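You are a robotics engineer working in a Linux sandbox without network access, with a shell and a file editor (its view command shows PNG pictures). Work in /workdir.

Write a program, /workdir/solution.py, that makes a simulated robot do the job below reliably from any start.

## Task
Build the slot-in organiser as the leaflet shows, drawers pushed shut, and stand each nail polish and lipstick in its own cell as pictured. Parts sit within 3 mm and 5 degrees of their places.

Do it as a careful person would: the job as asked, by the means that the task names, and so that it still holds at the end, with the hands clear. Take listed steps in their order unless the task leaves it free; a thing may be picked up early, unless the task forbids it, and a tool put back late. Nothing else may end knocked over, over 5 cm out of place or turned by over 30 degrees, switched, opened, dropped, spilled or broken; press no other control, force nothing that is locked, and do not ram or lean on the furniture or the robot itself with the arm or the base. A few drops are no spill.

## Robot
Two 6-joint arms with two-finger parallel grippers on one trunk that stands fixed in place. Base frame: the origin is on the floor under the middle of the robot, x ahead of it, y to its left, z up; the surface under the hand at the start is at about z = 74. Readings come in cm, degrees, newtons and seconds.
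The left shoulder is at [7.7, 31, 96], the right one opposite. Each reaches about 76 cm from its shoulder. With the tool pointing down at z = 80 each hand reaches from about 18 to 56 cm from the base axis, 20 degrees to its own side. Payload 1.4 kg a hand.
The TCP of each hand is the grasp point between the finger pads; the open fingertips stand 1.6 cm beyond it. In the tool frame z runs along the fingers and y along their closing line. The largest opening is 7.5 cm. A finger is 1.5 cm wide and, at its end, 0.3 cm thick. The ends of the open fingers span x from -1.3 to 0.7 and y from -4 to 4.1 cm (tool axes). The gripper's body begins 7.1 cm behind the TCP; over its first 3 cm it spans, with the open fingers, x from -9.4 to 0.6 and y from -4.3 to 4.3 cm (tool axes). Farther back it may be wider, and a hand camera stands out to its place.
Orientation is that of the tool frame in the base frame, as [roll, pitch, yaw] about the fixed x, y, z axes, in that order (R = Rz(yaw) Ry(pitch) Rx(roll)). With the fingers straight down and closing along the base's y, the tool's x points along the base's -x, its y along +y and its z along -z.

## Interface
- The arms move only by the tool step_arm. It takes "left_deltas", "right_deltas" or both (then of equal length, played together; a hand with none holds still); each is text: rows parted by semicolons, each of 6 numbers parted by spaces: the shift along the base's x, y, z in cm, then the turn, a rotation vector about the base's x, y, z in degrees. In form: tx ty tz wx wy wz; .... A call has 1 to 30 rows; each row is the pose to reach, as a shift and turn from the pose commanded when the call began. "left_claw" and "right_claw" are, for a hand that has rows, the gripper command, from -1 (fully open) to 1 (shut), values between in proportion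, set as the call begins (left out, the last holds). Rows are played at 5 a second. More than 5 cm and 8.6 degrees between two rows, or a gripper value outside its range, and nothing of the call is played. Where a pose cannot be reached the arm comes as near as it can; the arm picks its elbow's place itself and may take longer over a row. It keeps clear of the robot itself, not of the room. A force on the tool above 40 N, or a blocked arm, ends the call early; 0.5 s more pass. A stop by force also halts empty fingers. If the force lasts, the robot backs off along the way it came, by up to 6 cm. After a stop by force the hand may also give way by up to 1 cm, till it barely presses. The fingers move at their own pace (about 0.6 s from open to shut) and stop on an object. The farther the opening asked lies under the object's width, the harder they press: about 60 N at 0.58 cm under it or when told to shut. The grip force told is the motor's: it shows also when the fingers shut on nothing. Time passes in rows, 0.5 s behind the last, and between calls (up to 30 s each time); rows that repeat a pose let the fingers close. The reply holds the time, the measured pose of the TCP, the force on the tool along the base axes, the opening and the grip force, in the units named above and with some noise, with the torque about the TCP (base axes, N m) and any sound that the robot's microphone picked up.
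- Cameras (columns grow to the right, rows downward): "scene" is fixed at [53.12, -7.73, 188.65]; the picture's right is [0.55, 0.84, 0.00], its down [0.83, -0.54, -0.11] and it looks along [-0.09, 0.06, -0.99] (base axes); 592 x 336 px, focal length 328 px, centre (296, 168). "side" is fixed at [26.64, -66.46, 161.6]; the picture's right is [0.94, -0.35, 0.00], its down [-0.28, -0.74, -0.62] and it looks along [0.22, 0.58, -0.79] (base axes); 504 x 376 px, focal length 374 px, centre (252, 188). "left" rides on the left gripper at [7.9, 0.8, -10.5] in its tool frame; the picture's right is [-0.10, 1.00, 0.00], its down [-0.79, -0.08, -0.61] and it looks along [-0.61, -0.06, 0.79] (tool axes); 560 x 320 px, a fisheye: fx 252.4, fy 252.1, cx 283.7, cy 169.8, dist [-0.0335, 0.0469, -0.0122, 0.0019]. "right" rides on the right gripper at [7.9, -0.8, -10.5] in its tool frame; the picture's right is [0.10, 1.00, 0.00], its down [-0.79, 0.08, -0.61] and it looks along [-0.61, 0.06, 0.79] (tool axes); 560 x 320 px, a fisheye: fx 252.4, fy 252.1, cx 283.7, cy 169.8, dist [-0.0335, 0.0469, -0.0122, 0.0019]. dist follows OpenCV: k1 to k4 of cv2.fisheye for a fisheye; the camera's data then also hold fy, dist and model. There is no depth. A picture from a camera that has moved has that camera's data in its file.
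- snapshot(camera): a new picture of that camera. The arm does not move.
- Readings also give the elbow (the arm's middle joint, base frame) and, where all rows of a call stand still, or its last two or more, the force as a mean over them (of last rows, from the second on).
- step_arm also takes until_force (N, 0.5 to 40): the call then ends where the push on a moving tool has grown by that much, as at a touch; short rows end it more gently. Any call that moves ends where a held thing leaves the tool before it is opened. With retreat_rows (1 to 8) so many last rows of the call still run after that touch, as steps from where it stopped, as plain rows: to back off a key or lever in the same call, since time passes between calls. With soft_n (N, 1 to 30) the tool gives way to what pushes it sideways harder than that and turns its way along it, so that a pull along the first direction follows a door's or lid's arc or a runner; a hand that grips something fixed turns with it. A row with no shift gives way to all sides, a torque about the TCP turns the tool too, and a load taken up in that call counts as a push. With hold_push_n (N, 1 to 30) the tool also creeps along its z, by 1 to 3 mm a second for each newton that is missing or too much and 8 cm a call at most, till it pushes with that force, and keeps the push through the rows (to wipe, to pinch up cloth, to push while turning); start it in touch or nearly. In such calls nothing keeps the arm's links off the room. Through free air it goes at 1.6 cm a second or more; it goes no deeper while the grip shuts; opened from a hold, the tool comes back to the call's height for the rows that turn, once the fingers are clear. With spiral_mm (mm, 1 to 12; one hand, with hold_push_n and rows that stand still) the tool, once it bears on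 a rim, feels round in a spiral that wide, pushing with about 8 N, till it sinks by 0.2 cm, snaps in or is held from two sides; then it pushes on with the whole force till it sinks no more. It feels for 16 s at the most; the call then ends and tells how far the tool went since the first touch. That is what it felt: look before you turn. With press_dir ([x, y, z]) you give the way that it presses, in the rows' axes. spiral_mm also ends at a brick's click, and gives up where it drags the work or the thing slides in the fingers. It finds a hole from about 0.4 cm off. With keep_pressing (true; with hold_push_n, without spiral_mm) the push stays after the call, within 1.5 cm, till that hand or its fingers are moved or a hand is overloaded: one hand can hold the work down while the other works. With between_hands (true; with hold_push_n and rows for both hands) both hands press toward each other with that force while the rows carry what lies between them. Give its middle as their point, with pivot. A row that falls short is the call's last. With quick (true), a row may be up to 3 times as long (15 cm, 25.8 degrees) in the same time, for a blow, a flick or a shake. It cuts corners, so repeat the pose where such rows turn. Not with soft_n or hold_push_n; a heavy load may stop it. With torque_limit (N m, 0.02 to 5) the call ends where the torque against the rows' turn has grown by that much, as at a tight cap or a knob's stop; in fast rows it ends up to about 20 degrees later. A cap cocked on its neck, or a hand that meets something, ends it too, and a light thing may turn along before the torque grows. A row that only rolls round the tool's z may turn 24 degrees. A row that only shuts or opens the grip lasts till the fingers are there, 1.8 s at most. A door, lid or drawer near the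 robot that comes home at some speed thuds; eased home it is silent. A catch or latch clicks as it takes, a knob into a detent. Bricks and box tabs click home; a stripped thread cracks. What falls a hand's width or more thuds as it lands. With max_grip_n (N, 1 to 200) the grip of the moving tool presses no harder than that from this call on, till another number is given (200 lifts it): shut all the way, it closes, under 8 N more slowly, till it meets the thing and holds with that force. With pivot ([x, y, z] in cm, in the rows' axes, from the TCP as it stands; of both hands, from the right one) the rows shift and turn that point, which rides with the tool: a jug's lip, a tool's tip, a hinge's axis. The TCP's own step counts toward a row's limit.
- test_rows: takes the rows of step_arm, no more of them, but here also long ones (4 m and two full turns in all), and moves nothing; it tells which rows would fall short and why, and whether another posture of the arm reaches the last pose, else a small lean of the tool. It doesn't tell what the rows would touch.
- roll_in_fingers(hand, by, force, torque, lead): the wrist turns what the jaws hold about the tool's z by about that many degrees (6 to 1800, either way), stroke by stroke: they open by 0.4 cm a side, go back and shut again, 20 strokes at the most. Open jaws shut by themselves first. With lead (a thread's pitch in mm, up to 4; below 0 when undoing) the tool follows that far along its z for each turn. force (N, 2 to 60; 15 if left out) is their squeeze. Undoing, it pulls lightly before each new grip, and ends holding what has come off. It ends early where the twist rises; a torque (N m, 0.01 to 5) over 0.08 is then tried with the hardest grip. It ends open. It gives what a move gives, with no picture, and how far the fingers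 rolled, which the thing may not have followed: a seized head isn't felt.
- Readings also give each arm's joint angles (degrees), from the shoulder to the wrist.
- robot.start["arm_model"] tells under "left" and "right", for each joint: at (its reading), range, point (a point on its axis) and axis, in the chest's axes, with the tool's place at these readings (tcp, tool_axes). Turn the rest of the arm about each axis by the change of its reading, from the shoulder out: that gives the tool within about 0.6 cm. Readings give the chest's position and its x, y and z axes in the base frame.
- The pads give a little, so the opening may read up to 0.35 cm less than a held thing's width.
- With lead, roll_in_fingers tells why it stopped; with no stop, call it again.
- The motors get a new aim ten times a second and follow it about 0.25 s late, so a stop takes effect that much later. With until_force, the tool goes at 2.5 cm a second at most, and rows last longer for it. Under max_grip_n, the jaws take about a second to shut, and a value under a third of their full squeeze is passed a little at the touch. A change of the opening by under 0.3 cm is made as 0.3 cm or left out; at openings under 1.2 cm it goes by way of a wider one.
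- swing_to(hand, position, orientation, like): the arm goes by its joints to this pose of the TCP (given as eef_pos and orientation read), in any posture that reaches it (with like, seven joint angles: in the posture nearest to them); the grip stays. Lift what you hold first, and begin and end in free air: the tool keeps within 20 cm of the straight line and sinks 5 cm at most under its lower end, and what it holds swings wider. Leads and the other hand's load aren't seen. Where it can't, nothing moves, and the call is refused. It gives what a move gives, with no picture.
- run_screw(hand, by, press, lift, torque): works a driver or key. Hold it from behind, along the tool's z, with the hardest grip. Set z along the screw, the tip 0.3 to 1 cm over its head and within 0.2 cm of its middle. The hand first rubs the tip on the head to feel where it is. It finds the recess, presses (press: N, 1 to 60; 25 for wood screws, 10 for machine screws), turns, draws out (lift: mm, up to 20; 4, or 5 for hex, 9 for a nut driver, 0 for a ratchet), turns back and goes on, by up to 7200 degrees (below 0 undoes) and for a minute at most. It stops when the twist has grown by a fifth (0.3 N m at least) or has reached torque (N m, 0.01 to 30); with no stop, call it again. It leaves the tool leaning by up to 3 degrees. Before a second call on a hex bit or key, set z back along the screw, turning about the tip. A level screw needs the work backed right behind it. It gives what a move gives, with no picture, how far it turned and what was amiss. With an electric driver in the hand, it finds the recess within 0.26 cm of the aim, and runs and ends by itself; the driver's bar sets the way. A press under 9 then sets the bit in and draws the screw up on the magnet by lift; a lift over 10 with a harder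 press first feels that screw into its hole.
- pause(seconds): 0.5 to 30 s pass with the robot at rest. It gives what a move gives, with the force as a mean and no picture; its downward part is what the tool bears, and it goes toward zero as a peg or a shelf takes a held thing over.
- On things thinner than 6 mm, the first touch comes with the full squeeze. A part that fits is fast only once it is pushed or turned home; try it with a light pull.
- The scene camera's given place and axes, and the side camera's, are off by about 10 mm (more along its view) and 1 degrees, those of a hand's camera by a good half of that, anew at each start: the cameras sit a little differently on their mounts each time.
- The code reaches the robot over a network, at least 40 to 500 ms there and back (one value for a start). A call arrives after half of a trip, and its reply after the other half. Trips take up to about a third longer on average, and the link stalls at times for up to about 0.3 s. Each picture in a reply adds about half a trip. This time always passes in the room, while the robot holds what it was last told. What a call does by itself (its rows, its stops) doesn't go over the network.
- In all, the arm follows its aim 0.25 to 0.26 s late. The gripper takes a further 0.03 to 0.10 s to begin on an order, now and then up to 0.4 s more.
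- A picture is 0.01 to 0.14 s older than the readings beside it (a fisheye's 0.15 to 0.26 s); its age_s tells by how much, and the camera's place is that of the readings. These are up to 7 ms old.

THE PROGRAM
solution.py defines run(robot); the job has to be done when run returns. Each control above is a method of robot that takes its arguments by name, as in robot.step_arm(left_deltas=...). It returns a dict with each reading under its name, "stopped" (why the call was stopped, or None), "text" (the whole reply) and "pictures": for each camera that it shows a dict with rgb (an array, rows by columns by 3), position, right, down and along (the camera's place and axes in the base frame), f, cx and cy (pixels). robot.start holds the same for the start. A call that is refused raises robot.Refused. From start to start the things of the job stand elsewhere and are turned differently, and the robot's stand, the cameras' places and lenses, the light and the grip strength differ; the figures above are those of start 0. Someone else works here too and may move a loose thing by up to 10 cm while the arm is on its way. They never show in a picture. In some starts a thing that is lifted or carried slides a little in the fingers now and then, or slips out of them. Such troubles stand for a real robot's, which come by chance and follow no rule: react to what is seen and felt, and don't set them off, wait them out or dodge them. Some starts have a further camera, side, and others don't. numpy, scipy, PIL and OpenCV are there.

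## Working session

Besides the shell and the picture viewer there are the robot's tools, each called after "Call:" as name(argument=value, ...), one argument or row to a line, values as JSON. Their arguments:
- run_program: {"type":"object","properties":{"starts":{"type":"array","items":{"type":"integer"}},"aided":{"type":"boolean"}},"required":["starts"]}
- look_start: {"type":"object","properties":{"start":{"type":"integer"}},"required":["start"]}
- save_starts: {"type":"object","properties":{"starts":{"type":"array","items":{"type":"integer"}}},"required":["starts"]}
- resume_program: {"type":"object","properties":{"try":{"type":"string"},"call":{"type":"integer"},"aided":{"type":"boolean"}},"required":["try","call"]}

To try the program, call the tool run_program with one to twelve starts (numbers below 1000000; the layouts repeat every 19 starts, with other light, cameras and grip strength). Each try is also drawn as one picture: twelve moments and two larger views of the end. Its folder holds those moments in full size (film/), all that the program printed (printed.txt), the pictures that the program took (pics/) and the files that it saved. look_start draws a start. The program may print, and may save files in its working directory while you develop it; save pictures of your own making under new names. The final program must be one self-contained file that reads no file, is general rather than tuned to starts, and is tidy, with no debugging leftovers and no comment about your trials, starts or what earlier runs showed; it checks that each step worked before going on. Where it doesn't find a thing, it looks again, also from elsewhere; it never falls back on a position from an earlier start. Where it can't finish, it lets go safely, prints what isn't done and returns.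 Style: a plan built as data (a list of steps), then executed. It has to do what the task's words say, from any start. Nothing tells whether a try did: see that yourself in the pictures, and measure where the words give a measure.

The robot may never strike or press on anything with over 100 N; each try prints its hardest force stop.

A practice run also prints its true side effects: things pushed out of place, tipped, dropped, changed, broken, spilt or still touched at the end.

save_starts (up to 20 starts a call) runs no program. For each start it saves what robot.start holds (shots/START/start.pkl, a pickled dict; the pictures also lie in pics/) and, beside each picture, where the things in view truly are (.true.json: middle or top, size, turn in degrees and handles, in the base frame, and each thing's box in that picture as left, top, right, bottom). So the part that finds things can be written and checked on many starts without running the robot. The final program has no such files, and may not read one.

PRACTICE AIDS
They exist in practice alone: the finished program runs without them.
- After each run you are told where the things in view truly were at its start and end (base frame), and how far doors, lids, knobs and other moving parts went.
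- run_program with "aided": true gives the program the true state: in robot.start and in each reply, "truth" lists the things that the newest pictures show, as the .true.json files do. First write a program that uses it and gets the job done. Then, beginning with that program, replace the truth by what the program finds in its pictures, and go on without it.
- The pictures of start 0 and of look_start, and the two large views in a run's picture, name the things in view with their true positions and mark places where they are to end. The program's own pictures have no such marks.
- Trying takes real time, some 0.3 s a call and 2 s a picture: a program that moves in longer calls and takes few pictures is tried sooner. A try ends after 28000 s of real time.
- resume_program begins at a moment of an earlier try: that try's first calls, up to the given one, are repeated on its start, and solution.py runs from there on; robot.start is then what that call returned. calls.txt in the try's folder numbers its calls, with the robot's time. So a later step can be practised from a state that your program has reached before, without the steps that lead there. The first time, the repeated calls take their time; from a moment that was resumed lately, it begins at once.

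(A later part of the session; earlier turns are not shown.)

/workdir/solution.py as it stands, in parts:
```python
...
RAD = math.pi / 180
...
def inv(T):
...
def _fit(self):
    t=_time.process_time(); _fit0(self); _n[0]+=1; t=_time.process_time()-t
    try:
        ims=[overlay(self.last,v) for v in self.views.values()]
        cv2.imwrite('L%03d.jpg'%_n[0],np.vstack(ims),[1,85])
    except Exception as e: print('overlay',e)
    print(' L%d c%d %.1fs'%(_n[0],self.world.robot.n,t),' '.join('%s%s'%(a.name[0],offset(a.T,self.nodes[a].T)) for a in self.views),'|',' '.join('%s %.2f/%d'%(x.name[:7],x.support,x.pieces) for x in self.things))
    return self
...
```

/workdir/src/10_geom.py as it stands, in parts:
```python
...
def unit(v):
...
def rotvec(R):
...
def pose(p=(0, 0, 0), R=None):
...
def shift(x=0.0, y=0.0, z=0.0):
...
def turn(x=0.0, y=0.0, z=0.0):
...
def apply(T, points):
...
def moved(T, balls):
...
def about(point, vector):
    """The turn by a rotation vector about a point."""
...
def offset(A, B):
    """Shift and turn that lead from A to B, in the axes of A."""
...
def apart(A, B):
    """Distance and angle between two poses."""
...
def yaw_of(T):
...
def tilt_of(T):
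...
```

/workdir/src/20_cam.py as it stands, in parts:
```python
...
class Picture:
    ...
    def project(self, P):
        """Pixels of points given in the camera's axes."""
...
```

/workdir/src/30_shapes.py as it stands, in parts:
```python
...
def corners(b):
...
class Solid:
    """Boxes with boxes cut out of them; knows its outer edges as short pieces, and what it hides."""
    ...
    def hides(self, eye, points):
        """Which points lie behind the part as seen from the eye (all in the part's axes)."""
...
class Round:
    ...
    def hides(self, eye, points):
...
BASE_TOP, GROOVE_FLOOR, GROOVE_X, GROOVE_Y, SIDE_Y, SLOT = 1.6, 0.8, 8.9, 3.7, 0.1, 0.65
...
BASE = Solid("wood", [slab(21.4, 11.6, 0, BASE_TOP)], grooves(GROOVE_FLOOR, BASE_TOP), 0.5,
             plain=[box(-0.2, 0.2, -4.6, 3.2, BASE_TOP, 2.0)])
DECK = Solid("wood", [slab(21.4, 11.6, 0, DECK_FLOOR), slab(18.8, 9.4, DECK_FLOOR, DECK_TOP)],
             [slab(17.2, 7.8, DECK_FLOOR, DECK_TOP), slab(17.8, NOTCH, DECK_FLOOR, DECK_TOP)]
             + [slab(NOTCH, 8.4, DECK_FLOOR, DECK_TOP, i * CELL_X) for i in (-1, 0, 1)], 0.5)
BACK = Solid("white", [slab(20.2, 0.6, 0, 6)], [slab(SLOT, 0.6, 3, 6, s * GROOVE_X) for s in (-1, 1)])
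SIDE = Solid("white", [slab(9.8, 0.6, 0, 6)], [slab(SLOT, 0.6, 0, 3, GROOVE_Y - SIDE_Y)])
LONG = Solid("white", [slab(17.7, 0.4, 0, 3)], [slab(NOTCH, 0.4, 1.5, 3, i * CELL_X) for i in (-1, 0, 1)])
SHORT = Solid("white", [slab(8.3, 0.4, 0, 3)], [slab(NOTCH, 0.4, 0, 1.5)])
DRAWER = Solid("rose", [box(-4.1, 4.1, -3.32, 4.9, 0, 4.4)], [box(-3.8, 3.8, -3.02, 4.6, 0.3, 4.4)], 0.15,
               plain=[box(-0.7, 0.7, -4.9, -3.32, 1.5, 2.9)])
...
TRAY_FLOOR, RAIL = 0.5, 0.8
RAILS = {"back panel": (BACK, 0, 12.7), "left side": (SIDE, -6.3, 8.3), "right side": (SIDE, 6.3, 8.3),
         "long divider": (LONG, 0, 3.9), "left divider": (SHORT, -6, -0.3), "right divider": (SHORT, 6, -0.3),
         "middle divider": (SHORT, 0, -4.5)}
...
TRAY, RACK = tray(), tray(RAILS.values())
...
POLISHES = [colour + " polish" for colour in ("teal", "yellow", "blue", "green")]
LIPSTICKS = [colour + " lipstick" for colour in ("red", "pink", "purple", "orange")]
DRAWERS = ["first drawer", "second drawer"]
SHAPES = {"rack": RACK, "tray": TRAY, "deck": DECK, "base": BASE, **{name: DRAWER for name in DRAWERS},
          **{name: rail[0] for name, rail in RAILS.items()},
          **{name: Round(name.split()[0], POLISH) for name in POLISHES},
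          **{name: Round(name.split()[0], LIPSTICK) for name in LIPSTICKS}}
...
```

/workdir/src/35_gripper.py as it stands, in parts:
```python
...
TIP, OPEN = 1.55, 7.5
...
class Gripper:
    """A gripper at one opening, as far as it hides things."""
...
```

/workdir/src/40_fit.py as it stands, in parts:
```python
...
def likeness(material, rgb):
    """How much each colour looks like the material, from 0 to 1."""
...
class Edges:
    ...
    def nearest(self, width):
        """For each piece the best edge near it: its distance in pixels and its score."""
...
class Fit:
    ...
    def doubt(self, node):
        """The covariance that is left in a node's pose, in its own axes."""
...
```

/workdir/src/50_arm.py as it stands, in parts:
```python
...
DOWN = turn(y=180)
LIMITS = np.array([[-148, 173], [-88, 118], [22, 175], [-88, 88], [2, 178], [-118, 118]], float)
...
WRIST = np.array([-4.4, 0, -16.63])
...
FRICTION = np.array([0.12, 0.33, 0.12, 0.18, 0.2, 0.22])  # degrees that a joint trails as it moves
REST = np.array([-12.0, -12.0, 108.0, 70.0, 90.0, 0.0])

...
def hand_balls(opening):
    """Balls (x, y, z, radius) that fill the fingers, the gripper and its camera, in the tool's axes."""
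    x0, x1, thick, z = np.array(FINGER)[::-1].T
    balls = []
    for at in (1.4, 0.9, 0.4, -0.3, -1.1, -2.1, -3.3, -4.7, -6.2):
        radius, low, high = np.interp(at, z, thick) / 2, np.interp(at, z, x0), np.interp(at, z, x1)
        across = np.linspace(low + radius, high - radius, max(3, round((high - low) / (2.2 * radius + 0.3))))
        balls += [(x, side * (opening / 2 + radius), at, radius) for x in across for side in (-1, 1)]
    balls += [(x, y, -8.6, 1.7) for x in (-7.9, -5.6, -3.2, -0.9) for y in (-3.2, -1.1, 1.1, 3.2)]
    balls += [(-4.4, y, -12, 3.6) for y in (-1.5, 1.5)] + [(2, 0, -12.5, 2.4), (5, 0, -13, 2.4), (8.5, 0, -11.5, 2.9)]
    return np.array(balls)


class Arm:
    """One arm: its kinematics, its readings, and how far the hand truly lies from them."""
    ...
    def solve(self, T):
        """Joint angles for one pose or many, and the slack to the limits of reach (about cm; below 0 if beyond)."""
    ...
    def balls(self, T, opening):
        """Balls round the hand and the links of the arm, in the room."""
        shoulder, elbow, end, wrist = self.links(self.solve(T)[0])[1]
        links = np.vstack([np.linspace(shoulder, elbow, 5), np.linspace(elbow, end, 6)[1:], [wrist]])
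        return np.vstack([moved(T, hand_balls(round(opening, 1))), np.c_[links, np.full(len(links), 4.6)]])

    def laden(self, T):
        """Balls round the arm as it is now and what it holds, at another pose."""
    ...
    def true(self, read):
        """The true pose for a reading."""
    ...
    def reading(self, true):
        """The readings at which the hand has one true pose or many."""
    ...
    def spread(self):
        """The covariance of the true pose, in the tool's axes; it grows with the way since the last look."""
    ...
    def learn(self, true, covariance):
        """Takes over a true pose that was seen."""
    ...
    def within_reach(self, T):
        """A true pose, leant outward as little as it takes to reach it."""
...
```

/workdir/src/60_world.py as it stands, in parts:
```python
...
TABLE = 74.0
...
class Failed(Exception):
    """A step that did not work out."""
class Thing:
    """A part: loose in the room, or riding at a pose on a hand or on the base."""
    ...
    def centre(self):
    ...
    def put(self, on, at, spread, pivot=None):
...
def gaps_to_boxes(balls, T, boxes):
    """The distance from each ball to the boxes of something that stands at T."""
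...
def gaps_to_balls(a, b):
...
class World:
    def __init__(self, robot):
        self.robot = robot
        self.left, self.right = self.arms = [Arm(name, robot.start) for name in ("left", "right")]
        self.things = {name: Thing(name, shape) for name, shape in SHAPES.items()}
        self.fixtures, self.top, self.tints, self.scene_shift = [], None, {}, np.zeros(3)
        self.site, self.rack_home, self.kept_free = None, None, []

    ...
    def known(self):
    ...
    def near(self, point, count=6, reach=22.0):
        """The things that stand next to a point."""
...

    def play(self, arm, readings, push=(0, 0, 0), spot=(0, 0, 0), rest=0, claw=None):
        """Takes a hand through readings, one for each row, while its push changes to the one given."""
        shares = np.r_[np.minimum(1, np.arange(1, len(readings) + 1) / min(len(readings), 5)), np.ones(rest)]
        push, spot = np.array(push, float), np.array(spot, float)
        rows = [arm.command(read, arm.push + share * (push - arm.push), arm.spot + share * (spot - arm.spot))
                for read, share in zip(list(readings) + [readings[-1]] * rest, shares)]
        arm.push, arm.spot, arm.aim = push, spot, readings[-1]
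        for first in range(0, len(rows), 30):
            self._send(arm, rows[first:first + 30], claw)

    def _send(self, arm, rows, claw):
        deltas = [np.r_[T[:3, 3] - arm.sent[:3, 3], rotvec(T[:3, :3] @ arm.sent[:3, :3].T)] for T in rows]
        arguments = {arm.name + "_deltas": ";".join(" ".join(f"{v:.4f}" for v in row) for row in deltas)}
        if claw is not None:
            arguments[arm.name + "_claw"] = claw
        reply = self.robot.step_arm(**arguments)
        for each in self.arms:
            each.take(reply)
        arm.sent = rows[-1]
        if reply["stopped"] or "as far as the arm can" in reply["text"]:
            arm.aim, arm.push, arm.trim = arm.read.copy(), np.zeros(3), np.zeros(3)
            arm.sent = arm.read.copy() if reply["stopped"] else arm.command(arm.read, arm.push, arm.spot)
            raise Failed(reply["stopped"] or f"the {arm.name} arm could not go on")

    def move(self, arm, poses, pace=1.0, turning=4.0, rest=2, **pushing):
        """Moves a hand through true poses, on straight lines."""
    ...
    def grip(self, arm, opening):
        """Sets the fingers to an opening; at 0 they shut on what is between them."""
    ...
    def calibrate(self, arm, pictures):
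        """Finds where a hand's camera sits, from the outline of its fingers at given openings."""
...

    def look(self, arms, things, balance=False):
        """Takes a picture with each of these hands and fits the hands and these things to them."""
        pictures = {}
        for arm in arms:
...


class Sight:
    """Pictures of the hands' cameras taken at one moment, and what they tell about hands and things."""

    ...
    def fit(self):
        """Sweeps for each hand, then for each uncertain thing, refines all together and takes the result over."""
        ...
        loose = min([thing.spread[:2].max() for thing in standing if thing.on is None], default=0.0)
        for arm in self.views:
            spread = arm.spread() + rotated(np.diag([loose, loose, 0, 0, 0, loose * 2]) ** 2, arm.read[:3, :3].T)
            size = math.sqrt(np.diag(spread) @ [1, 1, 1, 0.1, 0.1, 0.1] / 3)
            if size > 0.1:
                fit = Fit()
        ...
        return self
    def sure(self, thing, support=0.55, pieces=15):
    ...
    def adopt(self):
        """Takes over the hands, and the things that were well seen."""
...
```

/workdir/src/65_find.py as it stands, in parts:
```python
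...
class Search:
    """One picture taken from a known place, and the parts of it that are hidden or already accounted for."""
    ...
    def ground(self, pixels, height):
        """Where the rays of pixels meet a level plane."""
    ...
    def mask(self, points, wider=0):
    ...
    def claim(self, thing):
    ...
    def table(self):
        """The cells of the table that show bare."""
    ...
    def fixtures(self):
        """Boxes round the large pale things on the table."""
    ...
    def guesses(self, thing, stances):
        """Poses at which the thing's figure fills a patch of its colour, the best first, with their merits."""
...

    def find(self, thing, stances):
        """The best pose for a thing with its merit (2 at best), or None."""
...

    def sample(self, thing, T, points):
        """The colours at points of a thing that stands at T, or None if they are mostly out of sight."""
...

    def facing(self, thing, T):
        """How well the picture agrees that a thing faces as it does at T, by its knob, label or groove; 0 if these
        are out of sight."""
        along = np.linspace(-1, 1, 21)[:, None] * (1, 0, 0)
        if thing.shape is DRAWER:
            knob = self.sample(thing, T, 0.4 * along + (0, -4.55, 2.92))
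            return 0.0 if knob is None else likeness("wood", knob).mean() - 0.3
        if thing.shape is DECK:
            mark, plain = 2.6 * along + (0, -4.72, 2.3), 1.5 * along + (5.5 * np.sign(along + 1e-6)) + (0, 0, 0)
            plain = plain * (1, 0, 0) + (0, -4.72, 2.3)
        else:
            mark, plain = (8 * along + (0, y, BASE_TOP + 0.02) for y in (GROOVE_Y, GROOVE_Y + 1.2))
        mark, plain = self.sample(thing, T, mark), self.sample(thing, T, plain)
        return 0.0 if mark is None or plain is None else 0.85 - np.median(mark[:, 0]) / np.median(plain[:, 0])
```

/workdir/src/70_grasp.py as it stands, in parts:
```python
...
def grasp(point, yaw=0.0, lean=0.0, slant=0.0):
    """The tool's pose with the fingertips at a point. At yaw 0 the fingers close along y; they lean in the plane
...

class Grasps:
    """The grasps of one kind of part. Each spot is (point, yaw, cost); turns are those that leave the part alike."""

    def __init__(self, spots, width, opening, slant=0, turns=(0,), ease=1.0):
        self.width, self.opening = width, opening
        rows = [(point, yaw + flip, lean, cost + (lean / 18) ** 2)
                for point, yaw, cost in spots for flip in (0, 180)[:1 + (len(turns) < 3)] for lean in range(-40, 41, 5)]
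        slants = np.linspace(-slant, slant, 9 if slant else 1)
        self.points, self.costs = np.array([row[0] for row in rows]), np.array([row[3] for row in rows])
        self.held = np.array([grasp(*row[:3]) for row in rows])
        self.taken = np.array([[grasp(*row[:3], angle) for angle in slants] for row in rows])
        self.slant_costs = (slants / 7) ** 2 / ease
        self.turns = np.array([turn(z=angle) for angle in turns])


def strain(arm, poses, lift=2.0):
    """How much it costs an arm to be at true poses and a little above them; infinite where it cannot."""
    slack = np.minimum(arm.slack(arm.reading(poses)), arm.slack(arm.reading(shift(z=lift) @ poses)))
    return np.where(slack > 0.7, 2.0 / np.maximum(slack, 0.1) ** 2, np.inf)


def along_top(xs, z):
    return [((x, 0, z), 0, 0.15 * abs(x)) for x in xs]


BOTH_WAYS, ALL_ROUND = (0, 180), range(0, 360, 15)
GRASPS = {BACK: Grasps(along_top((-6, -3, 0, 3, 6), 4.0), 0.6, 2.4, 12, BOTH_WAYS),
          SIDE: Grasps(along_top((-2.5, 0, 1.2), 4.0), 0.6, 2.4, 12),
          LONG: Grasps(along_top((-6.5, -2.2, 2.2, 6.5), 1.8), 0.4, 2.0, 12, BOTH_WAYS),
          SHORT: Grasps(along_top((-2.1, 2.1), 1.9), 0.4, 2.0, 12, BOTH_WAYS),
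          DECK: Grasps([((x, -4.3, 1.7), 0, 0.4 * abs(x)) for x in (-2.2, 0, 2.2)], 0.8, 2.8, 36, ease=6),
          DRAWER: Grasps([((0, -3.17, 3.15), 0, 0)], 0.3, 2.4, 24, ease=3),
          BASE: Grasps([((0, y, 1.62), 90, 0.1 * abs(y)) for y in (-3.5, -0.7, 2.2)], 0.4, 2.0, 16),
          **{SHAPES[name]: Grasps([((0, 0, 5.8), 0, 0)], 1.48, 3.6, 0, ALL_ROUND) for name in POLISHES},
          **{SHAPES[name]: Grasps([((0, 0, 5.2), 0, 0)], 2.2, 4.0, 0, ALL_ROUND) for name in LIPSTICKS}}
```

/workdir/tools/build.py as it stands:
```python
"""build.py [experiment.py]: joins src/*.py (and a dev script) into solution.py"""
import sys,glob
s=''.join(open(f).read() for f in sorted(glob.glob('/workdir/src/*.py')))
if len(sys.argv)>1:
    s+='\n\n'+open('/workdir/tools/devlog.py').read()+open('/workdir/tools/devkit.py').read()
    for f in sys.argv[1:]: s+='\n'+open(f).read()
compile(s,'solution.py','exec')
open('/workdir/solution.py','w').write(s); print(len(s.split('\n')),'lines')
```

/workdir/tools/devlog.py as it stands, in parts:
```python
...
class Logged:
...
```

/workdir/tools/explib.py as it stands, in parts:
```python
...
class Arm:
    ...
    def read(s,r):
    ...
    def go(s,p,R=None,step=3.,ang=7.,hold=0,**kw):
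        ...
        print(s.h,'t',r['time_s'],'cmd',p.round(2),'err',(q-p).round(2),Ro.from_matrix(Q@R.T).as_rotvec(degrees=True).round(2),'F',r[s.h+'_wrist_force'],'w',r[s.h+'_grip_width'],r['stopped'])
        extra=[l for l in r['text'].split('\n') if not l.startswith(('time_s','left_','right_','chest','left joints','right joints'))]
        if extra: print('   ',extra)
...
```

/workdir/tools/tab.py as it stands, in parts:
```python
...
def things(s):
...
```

```bash
cd /workdir && cat > tools/ed.py <<'EOF'
def sub(f,a,b):
    f='/workdir/'+f; s=open(f).read(); assert s.count(a)==1,(f,s.count(a),a); open(f,'w').write(s.replace(a,b))
def between(f,a,b,new):
    """replaces from the start of a up to the start of b (b=None: end)"""
    f='/workdir/'+f; s=open(f).read(); assert s.count(a)==1,(f,s.count(a),a); i=s.index(a); j=len(s) if b is None else s.index(b,i+1)
    open(f,'w').write(s[:i]+new+s[j:])
EOF
python3 - <<'EOF'
import sys; sys.path.insert(0,'/workdir/tools')
from ed import *
sub('src/50_arm.py','REST = np.array([-12.0, -12.0, 108.0, 70.0, 90.0, 0.0])','REST = np.array([-40.0, -15.0, 105.0, 80.0, 90.0, 0.0])')
sub('src/50_arm.py','''(8.5, 0, -11.5, 2.9)]
    return np.array(balls)''','''(8.5, 0, -11.5, 2.9)]
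    return np.array(balls + [(*WRIST, 4.6)])''')
sub('src/50_arm.py','''        shoulder, elbow, end, wrist = self.links(self.solve(T)[0])[1]
        links = np.vstack([np.linspace(shoulder, elbow, 5), np.linspace(elbow, end, 6)[1:], [wrist]])''','''        shoulder, elbow, end, _ = self.links(self.solve(T)[0])[1]
        links = np.vstack([np.linspace(shoulder, elbow, 5), np.linspace(elbow, end, 6)[1:]])''')
between('src/60_world.py','    def play(self','    def _send','''    def play(self, arm, readings, push=(0, 0, 0), spot=(0, 0, 0), rest=0, claw=None, nudges=()):
        """Takes a hand through readings, one for each row, while its push changes to the one given; nudges add
        to the push row by row."""
        shares = np.r_[np.minimum(1, np.arange(1, len(readings) + 1) / min(len(readings), 5)), np.ones(rest)][:, None]
        pushes, spots = arm.push + shares * (push - arm.push), arm.spot + shares * (spot - arm.spot)
        pushes[:len(nudges)] += np.reshape(nudges, (-1, 3))
        rows = list(map(arm.command, list(readings) + [readings[-1]] * rest, pushes, spots))
        arm.push, arm.spot, arm.aim = np.array(push, float), np.array(spot, float), readings[-1]
        for first in range(0, len(rows), 30):
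            self._send(arm, rows[first:first + 30], claw)

''')
between('src/60_world.py','    def look(self','class Sight','''    def room(self, poses, balls, but=()):
        """The least gap that balls riding on each of many poses leave to what stands about."""
        points = np.swapaxes(poses[:, :3, :3] @ balls[:, :3].T, 1, 2) + poses[:, None, :3, 3]
        every = np.c_[points.reshape(-1, 3), np.tile(balls[:, 3], len(poses))]
        return self.gaps(every, but).reshape(len(poses), len(balls)).min(1)

    def look(self, arms, things, balance=False):
        """Takes a picture with each of these hands and fits the hands and these things to them."""
        return Sight(self, {arm: self.hand_picture(arm, balance) for arm in arms}, things).fit()

    def hand_picture(self, arm, balance=False):
        picture = self.picture(arm.name, balance)
        arm.read = picture.T @ inv(arm.given_mount)
        return picture


''')
sub('src/60_world.py','''        for arm in self.views:
            arm.learn(self.nodes[arm].T, self.last.doubt(self.nodes[arm]))
''','''        for arm, view in self.views.items():
            if any(support > 0.55 and pieces > 15 for support, pieces in
                   [self.last.support(self.bodies[thing], view) for thing in self.things if thing.on is not arm]):
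                arm.learn(self.nodes[arm].T, self.last.doubt(self.nodes[arm]))
''')
between('src/65_find.py','    def find(self','    def sample','''    def find(self, thing, stances, near=None, within=1e3):
        """The best pose for a thing with its merit (2 at best), or None."""
        tried = []
        for merit, T in self.guesses(thing, stances):
            if merit < 0.3 or len(tried) > 3:
                break
            close = near is None or np.linalg.norm(apply(T, thing.middle)[:2] - near[:2]) < within
            if close and all(max(apart(T, U) / np.array([2, 25])) > 1 for _, U, _ in tried):
                fitted, support = self.fitted(thing, T)
                tried.append((merit + support, T, fitted))
        return max(tried, key=lambda each: each[0])[::2] if tried else None

    def share(self, material, thing):
        """Where the pixels of a material lie that show on a tray, in the tray's axes."""
        shown = self.mask(apply(thing.T, thing.shape.skin)) & ~self.hidden & (likeness(material, self.picture.rgb) > 0.5)
        return apply(inv(thing.T), self.ground(self.pixels[shown], TABLE + 3))

''')
between('src/65_find.py','    def facing(self',None,'''    def facing(self, thing, T):
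        """How well the picture agrees that a thing faces as it does at T, by its knob, label or groove; 0 if these
        are out of sight."""
        along = np.linspace(-1, 1, 20)[:, None] * (1, 0, 0)
        if thing.shape is DRAWER:
            mark, plain = 0.4 * along + (0, -4.5, 2.92), 0.5 * along + 2.2 * np.sign(along) + (0, -4.5, 2.92)
        elif thing.shape is DECK:
            mark, plain = 2.6 * along + (0, -4.72, 2.3), 1.5 * along + 5.5 * np.sign(along) + (0, -4.72, 2.3)
        else:
            mark, plain = (8 * along + (0, y, BASE_TOP + 0.02) for y in (GROOVE_Y, GROOVE_Y + 1.2))
        mark, plain = self.sample(thing, T, mark), self.sample(thing, T, plain)
        if mark is None or plain is None:
            return 0.0
        if thing.shape is DRAWER:
            return likeness("wood", mark).mean() - likeness("wood", plain).mean() - 0.2
        return 0.85 - np.median(mark[:, 0]) / np.median(plain[:, 0])
''')
between('src/70_grasp.py','class Grasps',None,'''class Grasps:
    """The grasps of one kind of part. Each spot is (point, yaw, cost); turns are those that leave the part alike."""

    def __init__(self, shape, spots, width, opening, slant=0, turns=(0,), ease=1.0):
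        self.width, self.opening = width, opening
        bulk = hand_balls(opening)[hand_balls(opening)[:, 3] > 1]
        rows = [(point, yaw + flip, lean, cost + (lean / 18) ** 2)
                for point, yaw, cost in spots for flip in (0, 180)[:1 + (len(turns) < 3)] for lean in range(-40, 41, 5)]
        rows = [row for row in rows if gaps_to_boxes(moved(grasp(*row[:3]), bulk), np.eye(4), shape.boxes).min() > 0.6]
        slants = np.linspace(-slant, slant, 9 if slant else 1)
        self.points, self.costs = np.array([row[0] for row in rows]), np.array([row[3] for row in rows])
        self.held = np.array([grasp(*row[:3]) for row in rows])
        self.taken = np.array([[grasp(*row[:3], angle) for angle in slants] for row in rows])
        self.slant_costs = (slants / 7) ** 2 / ease
        self.turns = np.array([turn(z=angle) for angle in turns])


def along_top(xs, z):
    return [((x, 0, z), 0, 0.15 * abs(x)) for x in xs]


BOTH_WAYS, ALL_ROUND = (0, 180), range(0, 360, 15)
GRASPS = {shape: Grasps(shape, *ways) for shape, *ways in [
    (BACK, along_top((-6, -3, 0, 3, 6), 4.0), 0.6, 2.4, 12, BOTH_WAYS),
    (SIDE, along_top((-2.5, 0, 1.2), 4.0), 0.6, 2.4, 12),
    (LONG, along_top((-6.5, -2.2, 2.2, 6.5), 1.8), 0.4, 2.0, 12, BOTH_WAYS),
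    (SHORT, along_top((-2.1, 2.1), 1.9), 0.4, 2.0, 12, BOTH_WAYS),
    (DECK, [((x, -4.3, 1.7), 0, 0.4 * abs(x)) for x in (-2.2, 0, 2.2)], 0.8, 2.8, 36, (0,), 6),
    (DRAWER, [((0, -3.17, 3.15), 0, 0)], 0.3, 2.4, 24, (0,), 3),
    (BASE, [((0, y, BASE_TOP), 90, 0.1 * abs(y)) for y in (-3.5, -0.7, 2.2)], 0.4, 2.0, 16),
    (RACK, [((0, RAILS["middle divider"][2], TRAY_FLOOR), 0, 0)], 1.2, 2.8, 16),
    *[(SHAPES[name], [((0, 0, 5.8), 0, 0)], 1.48, 3.6, 0, ALL_ROUND) for name in POLISHES],
    *[(SHAPES[name], [((0, 0, 5.2), 0, 0)], 2.2, 4.0, 0, ALL_ROUND) for name in LIPSTICKS]]}

# A way to carry a part: the arm, the grasp, and the part's turn and the slant as it is taken and its turn as it is set.
Hold = collections.namedtuple("Hold", "cost arm index take slant give")


def strain(arm, poses, lift=0.0):
    """How much it costs an arm to be at true poses, and above them by a lift; infinite where it cannot."""
    slack = arm.slack(arm.reading(poses))
    if lift:
        slack = np.minimum(slack, arm.slack(arm.reading(shift(z=lift) @ poses)))
    return np.where(slack > 0.7, 2.0 / np.maximum(slack, 0.1) ** 2, np.inf)


def taking(arm, shape, T):
    """The costs of taking a part that stands at one pose or many, by turn, grasp and slant."""
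    ways = GRASPS[shape]
    return strain(arm, T[..., None, None, None, :, :] @ (ways.turns[:, None, None] @ ways.taken), 2) + ways.slant_costs


def giving(arm, shape, frames, offsets):
    """The costs of bringing a part to each offset from one frame or many, by turn and grasp."""
    ways = GRASPS[shape]
    held = ways.turns[:, None] @ ways.held
    return np.max([strain(arm, frames[..., None, None, :, :] @ (at @ held)) for at in offsets], 0)


def crowding(world, costs, poses, opening, but):
    """Adds to finite costs for a hand that comes close to other things; infinite where it touches them."""
    costs, finite = costs.copy(), np.isfinite(costs)
    if finite.any():
        gap = world.room(poses[finite], hand_balls(opening), but)
        costs[finite] += np.where(gap > 0.1, 0.8 / np.maximum(gap, 0.1), np.inf)
    return costs


def choose(world, thing, frame, offsets, but=(), arms=None):
    """The best way to carry a thing from where it stands through offsets from a frame, or None."""
    ways, holds, but = GRASPS[thing.shape], [], [thing, *but]
    for arm in arms or world.arms:
        take, give = taking(arm, thing.shape, thing.T), giving(arm, thing.shape, frame, offsets)
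        rough = take.min((0, 2)) + give.min(0) + ways.costs
        idle = np.argsort(rough)[min(40, np.isfinite(rough).sum()):]
        take[:, idle], give[:, idle] = np.inf, np.inf
        take = crowding(world, take, thing.T @ ways.turns[:, None, None] @ ways.taken, ways.opening, but)
        give = crowding(world, give, frame @ offsets[-1] @ ways.turns[:, None] @ ways.held, ways.width + 1.2, but)
        total = take.min((0, 2)) + give.min(0) + ways.costs
        index = np.argmin(total)
        turned, slant = np.unravel_index(np.argmin(take[:, index]), take[:, index].shape)
        holds.append(Hold(total[index], arm, index, ways.turns[turned], slant, ways.turns[np.argmin(give[:, index])]))
    best = min(holds, key=lambda hold: hold.cost)
    return best if np.isfinite(best.cost) else None
''')
EOF
cat > src/72_motion.py <<'EOF'


# ----------------------------------------------------------------------------------------------
# Ways through the room, and places to look from
# ----------------------------------------------------------------------------------------------

LIFTS = sorted(itertools.product((0, 4, 8, 13, 19), repeat=2), key=sum)
ARMS_APART = 6.0
AIMS = np.array([turn(z=bearing) @ turn(y=tilt) @ turn(z=roll) @ DOWN for bearing in range(0, 360, 20)
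                 for tilt in (10, 25, 40, 55, 70, 82) for roll in range(0, 360, 30)])


def by_joints(arm, waypoints):
    """True poses, a few degrees of the joints apart, through some waypoints."""
    joints = [np.clip(arm.solve(arm.reading(T))[0], *LIMITS.T) for T in waypoints]
    poses = []
    for a, b in zip(joints, joints[1:]):
        count = math.ceil(np.abs((b - a) / (3, 3, 3, 5, 5, 8)).max() - 1e-3)
        poses += [arm.true(arm.links(q)[0]) for q in np.linspace(a, b, count + 1)[1:]]
    return poses or [waypoints[-1]]


def between_arms(world, arm, poses):
    """The gap to the other arm at each pose."""
    other = world.other(arm)
    balls = other.laden(other.T)[::-1]
    return np.array([gaps_to_balls(arm.laden(T), balls).min() for T in poses])


def route(world, arm, goal, alone):
    """The lowest way to a pose that keeps well clear of everything, or else the clearest; None if all touch."""
    def gaps(poses):
        gap = world.gaps(np.vstack([arm.laden(T) for T in poses])).reshape(len(poses), -1).min(1)
        return gap if alone else np.minimum(gap, between_arms(world, arm, poses) - ARMS_APART + 2.5)

    def raised(T, height):
        return arm.within_reach(shift(z=height) @ T) if height else T

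    start, best = arm.true(arm.aim), (-np.inf, None)
    ends = gaps([start, goal])
    tucked = np.r_[arm.solve(arm.aim)[0][0] / 2 + arm.solve(goal)[0][0] / 2, REST[1:]]
    ways = [[raised(start, up), raised(goal, down)] for up, down in LIFTS]
    ways += [[raised(start, lift), arm.true(arm.links(tucked)[0]), raised(goal, lift)] for lift in (0, 5, 12)]
    for way in ways:
        poses = by_joints(arm, [start, *way, goal])
        gone = cdist([T[:3, 3] for T in poses], [start[:3, 3], goal[:3, 3]])
        gap, wanted = gaps(poses), np.minimum(2.5, (ends + 0.3 * gone).min(1)) - 0.25
        if (gap > np.minimum(0.4, wanted)).all() and (gap - wanted).min() > best[0]:
            best = ((gap - wanted).min(), poses)
        if best[0] > 0:
            break
    return best[1]


def travel(world, arm, goal):
    """Takes a hand to a pose by a clear way; an empty other hand makes room."""
    other = world.other(arm)
    poses = route(world, arm, goal, alone=not other.holds and not resting(other))
    if poses and not other.holds and between_arms(world, arm, poses).min() < ARMS_APART:
        rest(world, other)
    if not poses:
        raise Failed(f"no clear way for the {arm.name} hand")
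    arm.trim *= 0.5
    world.move(arm, poses, 3.0, 7.0, rest=3)


def resting(arm):
    return np.abs(arm.joints - REST).max() < 5


def rest(world, arm):
    if not resting(arm):
        poses = route(world, arm, arm.true(arm.links(REST)[0]), alone=False)
        if not poses:
            raise Failed(f"no clear way back for the {arm.name} hand")
        world.move(arm, poses, 3.0, 7.0, rest=2)


def vantage(world, arm, points, far=24.0, height=50.0, across=None, spare=()):
    """A pose from which a hand's camera sees points from about this far and this many degrees above, if it can
    along a level direction, and that leaves room for the other hand at some spare poses; with its cost."""
    target, other = points.mean(0), world.other(arm)
    poses = np.vstack([pose(target) @ AIMS @ shift(x=1.5, z=-back) for back in np.array([-4, 1, 7, 14]) + far - 12])
    sight = target - (poses @ arm.mount)[:, :3, 3]
    distance = np.linalg.norm(sight, axis=1)
    costs = strain(arm, poses) + np.abs(distance - far) / 6 + ((np.arcsin(-sight[:, 2] / distance) / RAD - height) / 20) ** 2
    costs += np.abs(arm.solve(poses)[0][:, 5] - arm.joints[5]) / 200
    if across is not None:
        costs += 2.5 * (1 - np.abs(unit(sight[:, :2]) @ unit(across[:2])))
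    order = np.argsort(costs)[:min(400, np.isfinite(costs).sum())]
    order = order[world.room(poses[order], hand_balls(round(arm.opening, 1))) > 3]
    screens = [(thing.shape, thing.T) for thing in world.near(target, 10)]
    busy = np.zeros((0, 4))
    if other.holds or len(spare):
        screens.append((Gripper(other.opening), other.T))
        busy = np.vstack([other.laden(T)[::-1] for T in [other.T, *spare]])
    found = []
    for k in order:
        if len(busy) and gaps_to_balls(arm.balls(poses[k], arm.opening), busy).min() < ARMS_APART + 0.5:
            continue
        eye = (poses[k] @ arm.mount)[:3, 3]
        hidden = np.any([shape.hides(apply(inv(T), eye), apply(inv(T), points)) for shape, T in screens], 0)
        found.append((costs[k] + 5 * np.mean(hidden), k))
        if len(found) > 40:
            break
    cost, k = min(found, default=(np.inf, 0))
    return cost, poses[k]


def look_from(world, arms, points, **wishes):
    """Takes the hand that does it best to a place from which it sees points."""
    (cost, T), arm = min(((vantage(world, arm, points, **wishes), arm) for arm in arms), key=lambda each: each[0][0])
    if not np.isfinite(cost):
        raise Failed("no place to look from")
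    travel(world, arm, T)
    if not arm.holds:
        world.grip(arm, OPEN)
    return arm
EOF
cat > src/75_survey.py <<'EOF'


# ----------------------------------------------------------------------------------------------
# Finding the things
# ----------------------------------------------------------------------------------------------

ROUGH = np.array([1.2, 1.2, 0.05, 0.2, 0.2, 4.0])
FOUND = 1.0


def stances(thing):
    """The ways in which a thing may rest, each with the yaws at which its outline differs."""
    if isinstance(thing.shape, Round):
        return [(np.eye(4), [0])]
    return [(np.eye(4), range(0, 90 if thing.shape is DRAWER else 180, 10))]


def top_points(thing):
    return apply(thing.T, corners(thing.shape.hull)[1::2] * (1.02, 1.02, 1.05))


def searching(world, picture, T, but=()):
    """A search in which the things already known are accounted for."""
    search = Search(world, picture, T)
    for thing in world.known() + world.fixtures:
        if thing not in but and thing.shape not in (TRAY, RACK):
            search.claim(thing)
    return search


def pick_out(search, thing, least=FOUND, **where):
    """Looks for a thing in a picture, and takes over its pose if it shows well enough."""
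    merit, T = search.find(thing, stances(thing), **where) or (0, None)
    if merit > least:
        thing.put(None, T, ROUGH)
        search.claim(thing)
    return merit > least


def turn_right_way(search, thing):
    """Turns a thing whose outline is the same several ways round to the way that the picture shows."""
    middle, steps = ((0, 0.79, 0), 90) if thing.shape is DRAWER else ((0, 0, 0), 180)
    poses = [thing.at @ about(middle, (0, 0, angle)) for angle in range(0, 360, steps)]
    marks = np.array([search.facing(thing, T) for T in poses])
    thing.at = poses[np.argmax(marks)]
    return marks.max() > 0.08 or np.sort(marks)[-2] < -0.08


def read_scene(world):
    """Finds the table, the trays, what else stands there and the parts in the fixed camera's picture."""
    picture = world.picture("scene", balance=True)
    search, rack, tray = Search(world, picture, picture.T), world["rack"], world["tray"]
    world.top = ConvexHull(search.table()).equations
    if not (pick_out(search, rack, 0.6) and pick_out(search, tray, 0.6)):
        raise Failed("the trays are not to be seen")
    if len(search.share("wood", rack)) > len(search.share("wood", tray)):
        rack.at, tray.at = tray.at, rack.at
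    if np.sum(search.share("white", rack)[:, 1]) < 0:
        rack.at = rack.at @ turn(z=180)
    for name, (_, x, y) in RAILS.items():
        world[name].put(rack, shift(x, y, TRAY_FLOOR), [0.3, 0.15, 0.03, 2.0, 0.2, 0.5])
    world.fixtures = search.fixtures()
    search = searching(world, picture, picture.T, but=[world[name] for name in RAILS])
    pick_out(search, world["deck"], near=tray.centre, within=20)
    for thing in world.things.values():
        if thing.at is None:
            pick_out(search, thing)


def inspect(world, thing, arms=None):
    """Looks at a thing whose place is roughly known with a hand's camera, and finds where and which way round it
    stands. Gives the search in that picture, or None if the thing is not there."""
    far = 22 + 0.5 * np.ptp(thing.shape.hull, axis=0).max()
    arm = look_from(world, arms or [arm for arm in world.arms if not arm.holds], top_points(thing), far=far, height=55)
    picture = world.hand_picture(arm, balance=True)
    riders = [other for other in world.known() if other.on is thing]
    search = Search(world, picture, arm.T @ arm.mount)
    for other in world.known():
        if other is not thing and other.shape is thing.shape and other.spread[0] < 0.5:
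            search.claim(other)
    merit, T = search.find(thing, stances(thing), near=thing.centre, within=14) or (0, None)
    if merit < 0.7:
        return None
    turns = [T @ turn(z=angle) for angle in (0, 180)]
    thing.put(None, min(turns, key=lambda each: apart(each, thing.T)[1]) if riders else T, ROUGH)
    if not Sight(world, {arm: picture}, [thing] + riders).fit().adopt().sure(thing, 0.4):
        return None
    search = searching(world, picture, arm.T @ arm.mount)
    if thing.shape in (BASE, DECK, DRAWER):
        turn_right_way(search, thing)
    return search


def survey(world):
    """Sets up the cameras and finds every part."""
    for arm in world.arms:
        if not world.calibrate(arm, [(arm.lens, arm.opening)]):
            world.calibrate(arm, [(world.picture(arm.name), arm.opening)])
        world.move(arm, by_joints(arm, [arm.T, arm.links(REST)[0]]), 3.0, 7.0)
    read_scene(world)
    seen, shifts = [], []
    for thing in map(world.things.get, ["rack", "deck", "base"] + DRAWERS):
        before = thing.centre
        search = inspect(world, thing)
        if not search:
            raise Failed(f"the {thing.name} is not where it was seen")
        seen.append(thing)
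        shifts.append((thing.centre - before + world.scene_shift) * (1, 1, 0))
        change, world.scene_shift = np.median(shifts, 0) - world.scene_shift, np.median(shifts, 0)
        world.top[:, 2] -= world.top[:, :2] @ change[:2]
        for other in world.known() + world.fixtures:
            if other not in seen and other.on is None:
                other.at = pose(change) @ other.at
        for other in world.things.values():
            if other.at is None and pick_out(search, other):
                seen.append(other)
    missing = [thing.name for thing in world.things.values() if thing.at is None]
    if missing:
        raise Failed("not found: " + ", ".join(missing))
EOF
cat > tools/devkit.py <<'EOF'

np.set_printoptions(precision=2,suppress=True,linewidth=190)
import time as _time, base64 as _b64, zlib as _zlib
_log=open('dev.txt','w')
def dev(*a):
    print(*a,file=_log,flush=True)
def overlay(fit,view,sc=2):
    im=cv2.resize(np.clip(view.what.rgb,0,255).astype(np.uint8)[:,:,::-1],None,fx=sc,fy=sc,interpolation=cv2.INTER_CUBIC)
    for e in fit.edges:
        if e.view is not view: continue
        d,s=e.nearest(0.8); px=view.what.project(apply(inv(view.T)@e.body.T,e.p))
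        for q,dd,ss in zip(px,d,s):
            cv2.circle(im,tuple(np.rint(((q+.5)*sc-.5)*16).astype(int).tolist()),14,(0,200,0) if abs(dd)<1 and ss>.2 else (0,0,255),-1,cv2.LINE_AA,4)
    return im[::-1,::-1].copy() if view.what.fisheye else im
def short(n): return ''.join(x[:3] for x in n.split())
def f(v,p=2): return '['+' '.join('%.*f'%(p if i<3 else 1,x) for i,x in enumerate(np.ravel(v)))+']'
_fit0=Sight.fit
def _fit(self):
    t=_time.process_time(); _fit0(self); t=_time.process_time()-t; n=self.world.robot.n
    try:
        cv2.imwrite('L%04d.jpg'%n,np.vstack([overlay(self.last,v) for v in self.views.values()]),[1,85])
    except Exception as e: dev('overlay',e)
    dev('  L%d %.1fs'%(n,t),' '.join('%s%s'%(a.name[0],f(offset(a.T,self.nodes[a].T))) for a in self.views),'|',' '.join('%s %.2f/%d'%(short(x.name),x.support,x.pieces) for x in self.things),
        *[' grip'+f(offset(x.at,inv(self.nodes[x.on].T)@self.nodes[x].T)) for x in self.things if isinstance(x.on,Arm)])
    return self
Sight.fit=_fit
def truth_list(r):
    t=r.get('truth',[]); return t['things'] if isinstance(t,dict) else t
_send0=World._send
def _send(self,a,rows,claw):
    try: _send0(self,a,rows,claw)
    finally:
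        r=self.robot.last
        extra=[l[:110] for l in r['text'].split('\n') if l and not l.startswith(('time_s','left_','right_','chest','left joints','right joints'))]
        dev('    c%d t%.0f %s n%d at%s off%s F%s w%.2f/%.0f'%(self.robot.n,r['time_s'],a.name[0],len(rows),f(a.read[:3,3],1),f(np.r_[a.read[:3,3]-a.aim[:3,3],rotvec(a.read[:3,:3]@a.aim[:3,:3].T)]),f(a.force,0),a.opening,a.squeeze),r['stopped'] or '',*extra)
World._send=_send
_find0=Search.find
def _find(self,thing,*a,**k):
    r=_find0(self,thing,*a,**k); dev('  find',thing.name,r and '%.2f %s yaw %.0f tilt %.0f'%(r[0],f(r[1][:3,3],1),yaw_of(r[1]),tilt_of(r[1]))); return r
Search.find=_find
_facing0=Search.facing
def _facing(self,thing,T):
    r=_facing0(self,thing,T); dev('  facing',thing.name,'%.0f %.2f'%(yaw_of(T),r)); return r
Search.facing=_facing
def dump(w):
    nm=lambda x:x and x.name
    d=dict(things={x.name:{k:(nm(v) if k=='on' else v) for k,v in x.__dict__.items() if k not in('shape','balls','weight','middle')} for x in w.things.values()},
       arms={a.name:{k:(nm(v) if k=='holds' else v) for k,v in a.__dict__.items() if k!='lens'} for a in w.arms},
       fx=[(x.shape.hull,x.at) for x in w.fixtures],rest={k:v for k,v in w.__dict__.items() if k not in('robot','left','right','arms','things','fixtures')})
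    return _b64.b64encode(_zlib.compress(_pickle.dumps(d))).decode()
def undump(robot,s):
    d=_pickle.loads(_zlib.decompress(_b64.b64decode(s))); w=World.__new__(World); w.robot=robot; w.__dict__.update(d['rest'])
    w.things={n:Thing(n,sh) for n,sh in SHAPES.items()}; w.left,w.right=w.arms=[Arm.__new__(Arm),Arm.__new__(Arm)]
    by={**w.things,'left':w.left,'right':w.right,None:None}
    for n,v in d['things'].items(): w.things[n].__dict__.update(v,on=by[v['on']])
    for n,v in d['arms'].items(): by[n].__dict__.update(v,holds=by[v['holds']])
    w.fixtures=[]
    for h,T in d['fx']: w.fixtures.append(Thing('fixture',Solid('white',[h],spacing=5))); w.fixtures[-1].put(None,T,np.zeros(6))
    return w
def mark(w,tag):
    open('state_%s.txt'%tag,'w').write('%d\n%s'%(w.robot.n,dump(w))); dev('== %s call %d cpu %.0f'%(tag,w.robot.n,_time.process_time()))
EOF
cat > exp/s1.py <<'EOF'
def run(robot):
    robot=Logged(robot); w=World(robot)
    try: survey(w)
    except Failed as e: print('FAILED',e)
    mark(w,'survey')
    print(' '.join('%s(%.1f,%.1f|%.0f)'%(short(x.name),*x.centre[:2],yaw_of(x.T)) for x in w.known() if x.on is None),f(w.scene_shift))
EOF
python3 tools/build.py exp/s1.py
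```

```text
1748 lines
```

Call:
run_program(
  starts=[0,8,13],
)

```text
start 0: the program ran to its end; ended at 30 s after 13 calls; force stops 0; side effects: none; picture: runs/011_start0/film.png
truly, at the start (base frame, cm): organiser base middle [51.7, -5.2, 75.0], turned 14.0 degrees; back panel middle [63.7, 26.5, 77.5], turned -90.0 degrees; side panel middle [59.3, 32.8, 77.5], turned -90.0 degrees; side panel middle [59.3, 20.2, 77.5], turned -90.0 degrees; small drawer middle [47.7, -30.5, 76.7], turned -90.0 degrees; small drawer middle [47.7, -42.5, 76.7], turned -90.0 degrees; top deck middle [60.5, -36.5, 76.2], turned -90.0 degrees; long divider middle [54.9, 26.5, 76.0], turned -90.0 degrees; short divider middle [50.7, 32.5, 76.0], turned -90.0 degrees; short divider middle [50.7, 20.5, 76.0], turned -90.0 degrees; short divider middle [46.5, 26.5, 76.0], turned -90.0 degrees; teal nail polish middle [33.6, -36.9, 78.0], turned 130.0 degrees; yellow nail polish middle [41.2, -21.6, 78.0], turned -24.0 degrees; blue nail polish middle [33.9, -42.9, 78.0], turned -93.0 degrees; green nail polish middle [39.7, -37.6, 78.5], turned -81.0 degrees; red lipstick middle [55.0, 12.0, 77.7], turned 39.0 degrees
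truly, at the end (base frame, cm): organiser base middle [51.7, -5.2, 75.0], turned 14.0 degrees; back panel middle [63.7, 26.5, 77.5], turned -90.0 degrees; side panel middle [59.3, 32.8, 77.5], turned -90.0 degrees; side panel middle [59.3, 20.2, 77.5], turned -90.0 degrees; small drawer middle [47.7, -30.5, 76.7], turned -90.0 degrees; small drawer middle [47.7, -42.5, 76.7], turned -90.0 degrees; top deck middle [60.5, -36.5, 76.2], turned -90.0 degrees; long divider middle [54.9, 26.5, 76.0], turned -90.0 degrees; short divider middle [50.7, 32.5, 76.0], turned -90.0 degrees; short divider middle [50.7, 20.5, 76.0], turned -90.0 degrees; short divider middle [46.5, 26.5, 76.0], turned -90.0 degrees; teal nail polish middle [33.6, -36.9, 78.0], turned 130.0 degrees; yellow nail polish middle [41.2, -21.6, 78.0], turned -24.0 degrees; blue nail polish middle [33.9, -42.9, 78.0], turned -93.0 degrees; green nail polish middle [39.7, -37.6, 78.5], turned -81.0 degrees; red lipstick middle [55.0, 12.0, 77.7], turned 39.0 degrees
rac(52.0,25.8|-90) tra(51.4,-36.4|89) dec(60.7,-36.8|-92) bas(51.7,-4.7|13) firdra(47.8,-43.1|-92) secdra(47.8,-30.5|-92) teapol(33.3,-36.7|0) yelpol(42.3,-21.7|0) blupol(33.5,-42.6|0) grepol(39.4,-37.2|-0) redlip(54.8,12.0|-0) pinlip(39.3,17.1|0) purlip(37.4,22.2|-0) oralip(46.3,16.8|-0) [-0.43 -0.58 0.00]

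start 8: the program ran to its end; ended at 32 s after 13 calls; force stops 0; side effects: none; picture: runs/011_start8/film.png
truly, at the start (base frame, cm): organiser base middle [43.1, -15.1, 75.0], turned 147.0 degrees; back panel middle [59.8, 20.1, 77.5], turned -92.0 degrees; side panel middle [55.6, 26.6, 77.5], turned -92.0 degrees; side panel middle [55.2, 14.0, 77.5], turned -92.0 degrees; small drawer middle [42.7, -35.5, 76.7], turned -90.0 degrees; small drawer middle [42.7, -47.5, 76.7], turned -90.0 degrees; top deck middle [55.5, -41.5, 76.2], turned -90.0 degrees; long divider middle [51.0, 20.4, 76.0], turned -92.0 degrees; short divider middle [47.0, 26.5, 76.0], turned -92.0 degrees; short divider middle [46.6, 14.5, 76.0], turned -92.0 degrees; short divider middle [42.6, 20.7, 76.0], turned -92.0 degrees; teal nail polish middle [33.4, -56.4, 78.0], turned 123.0 degrees; yellow nail polish middle [32.6, -30.8, 78.5], turned -78.0 degrees; blue nail polish middle [34.1, -50.2, 78.5], turned -90.0 degrees; green nail polish middle [28.6, -36.7, 78.0], turned -161.0 degrees; red lipstick middle [36.5, 23.8, 78.2], turned -92.0 degrees
truly, at the end (base frame, cm): organiser base middle [43.1, -15.1, 75.0], turned 147.0 degrees; back panel middle [59.8, 20.1, 77.5], turned -92.0 degrees; side panel middle [55.6, 26.6, 77.5], turned -92.0 degrees; side panel middle [55.2, 14.0, 77.5], turned -92.0 degrees; small drawer middle [42.7, -35.5, 76.7], turned -90.0 degrees; small drawer middle [42.7, -47.5, 76.7], turned -90.0 degrees; top deck middle [55.5, -41.5, 76.2], turned -90.0 degrees; long divider middle [51.0, 20.4, 76.0], turned -92.0 degrees; short divider middle [47.0, 26.5, 76.0], turned -92.0 degrees; short divider middle [46.6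, 14.5, 76.0], turned -92.0 degrees; short divider middle [42.6, 20.7, 76.0], turned -92.0 degrees; teal nail polish middle [33.4, -56.4, 78.0], turned 123.0 degrees; yellow nail polish middle [32.6, -30.8, 78.5], turned -78.0 degrees; blue nail polish middle [34.1, -50.2, 78.5], turned -90.0 degrees; green nail polish middle [28.6, -36.7, 78.0], turned -161.0 degrees; red lipstick middle [36.5, 23.8, 78.2], turned -92.0 degrees
rac(47.0,20.8|-91) tra(46.0,-40.7|90) dec(55.8,-41.7|-91) bas(43.3,-15.1|146) firdra(43.0,-35.6|-90) secdra(43.0,-36.0|-91) teapol(33.2,-54.9|0) yelpol(32.3,-30.1|-0) blupol(33.8,-48.8|-0) grepol(28.6,-36.0|0) redlip(36.3,23.6|0) pinlip(41.2,12.8|0) purlip(41.1,28.8|0) oralip(35.6,10.4|-0) [0.15 0.32 0.00]

start 13: the program ran to its end; ended at 33 s after 13 calls; force stops 0; side effects: none; picture: runs/011_start13/film.png
truly, at the start (base frame, cm): organiser base middle [49.7, -21.5, 75.0], turned -28.0 degrees; back panel middle [68.7, 16.5, 77.5], turned -90.0 degrees; side panel middle [64.3, 22.8, 77.5], turned -90.0 degrees; side panel middle [64.3, 10.2, 77.5], turned -90.0 degrees; small drawer middle [55.2, -42.5, 76.7], turned -95.0 degrees; small drawer middle [54.1, -54.5, 76.7], turned -95.0 degrees; top deck middle [67.4, -49.6, 76.2], turned -95.0 degrees; long divider middle [59.9, 16.5, 76.0], turned -90.0 degrees; short divider middle [55.7, 22.5, 76.0], turned -90.0 degrees; short divider middle [55.7, 10.5, 76.0], turned -90.0 degrees; short divider middle [51.5, 16.5, 76.0], turned -90.0 degrees; teal nail polish middle [45.9, -50.6, 78.5], turned -95.0 degrees; yellow nail polish middle [47.9, -37.4, 78.5], turned -7.0 degrees; blue nail polish middle [41.6, -39.6, 78.0], turned -33.0 degrees;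 green nail polish middle [46.4, -44.8, 78.5], turned -95.0 degrees; red lipstick middle [45.3, 19.4, 78.2], turned -90.0 degrees
truly, at the end (base frame, cm): organiser base middle [49.7, -21.5, 75.0], turned -28.0 degrees; back panel middle [68.7, 16.5, 77.5], turned -90.0 degrees; side panel middle [64.3, 22.8, 77.5], turned -90.0 degrees; side panel middle [64.3, 10.2, 77.5], turned -90.0 degrees; small drawer middle [55.2, -42.5, 76.7], turned -95.0 degrees; small drawer middle [54.1, -54.5, 76.7], turned -95.0 degrees; top deck middle [67.4, -49.6, 76.2], turned -95.0 degrees; long divider middle [59.9, 16.5, 76.0], turned -90.0 degrees; short divider middle [55.7, 22.5, 76.0], turned -90.0 degrees; short divider middle [55.7, 10.5, 76.0], turned -90.0 degrees; short divider middle [51.5, 16.5, 76.0], turned -90.0 degrees; teal nail polish middle [45.9, -50.6, 78.5], turned -95.0 degrees; yellow nail polish middle [47.9, -37.4, 78.5], turned -7.0 degrees; blue nail polish middle [41.6, -39.6, 78.0], turned -33.0 degrees; green nail polish middle [46.4, -44.8, 78.5], turned -95.0 degrees; red lipstick middle [45.3, 19.4, 78.2], turned -90.0 degrees
rac(56.4,16.0|-89) tra(57.4,-49.0|84) dec(66.6,-50.5|-99) bas(50.0,-23.1|-33) firdra(53.4,-54.3|-101) secdra(54.9,-43.2|-100) teapol(44.7,-50.5|-0) yelpol(47.0,-37.6|-0) blupol(40.8,-39.8|0) grepol(45.4,-45.0|0) redlip(44.7,19.0|-0) pinlip(54.0,1.7|0) purlip(41.5,6.2|-0) oralip(40.7,30.0|-0) [-0.20 0.68 0.00]
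```

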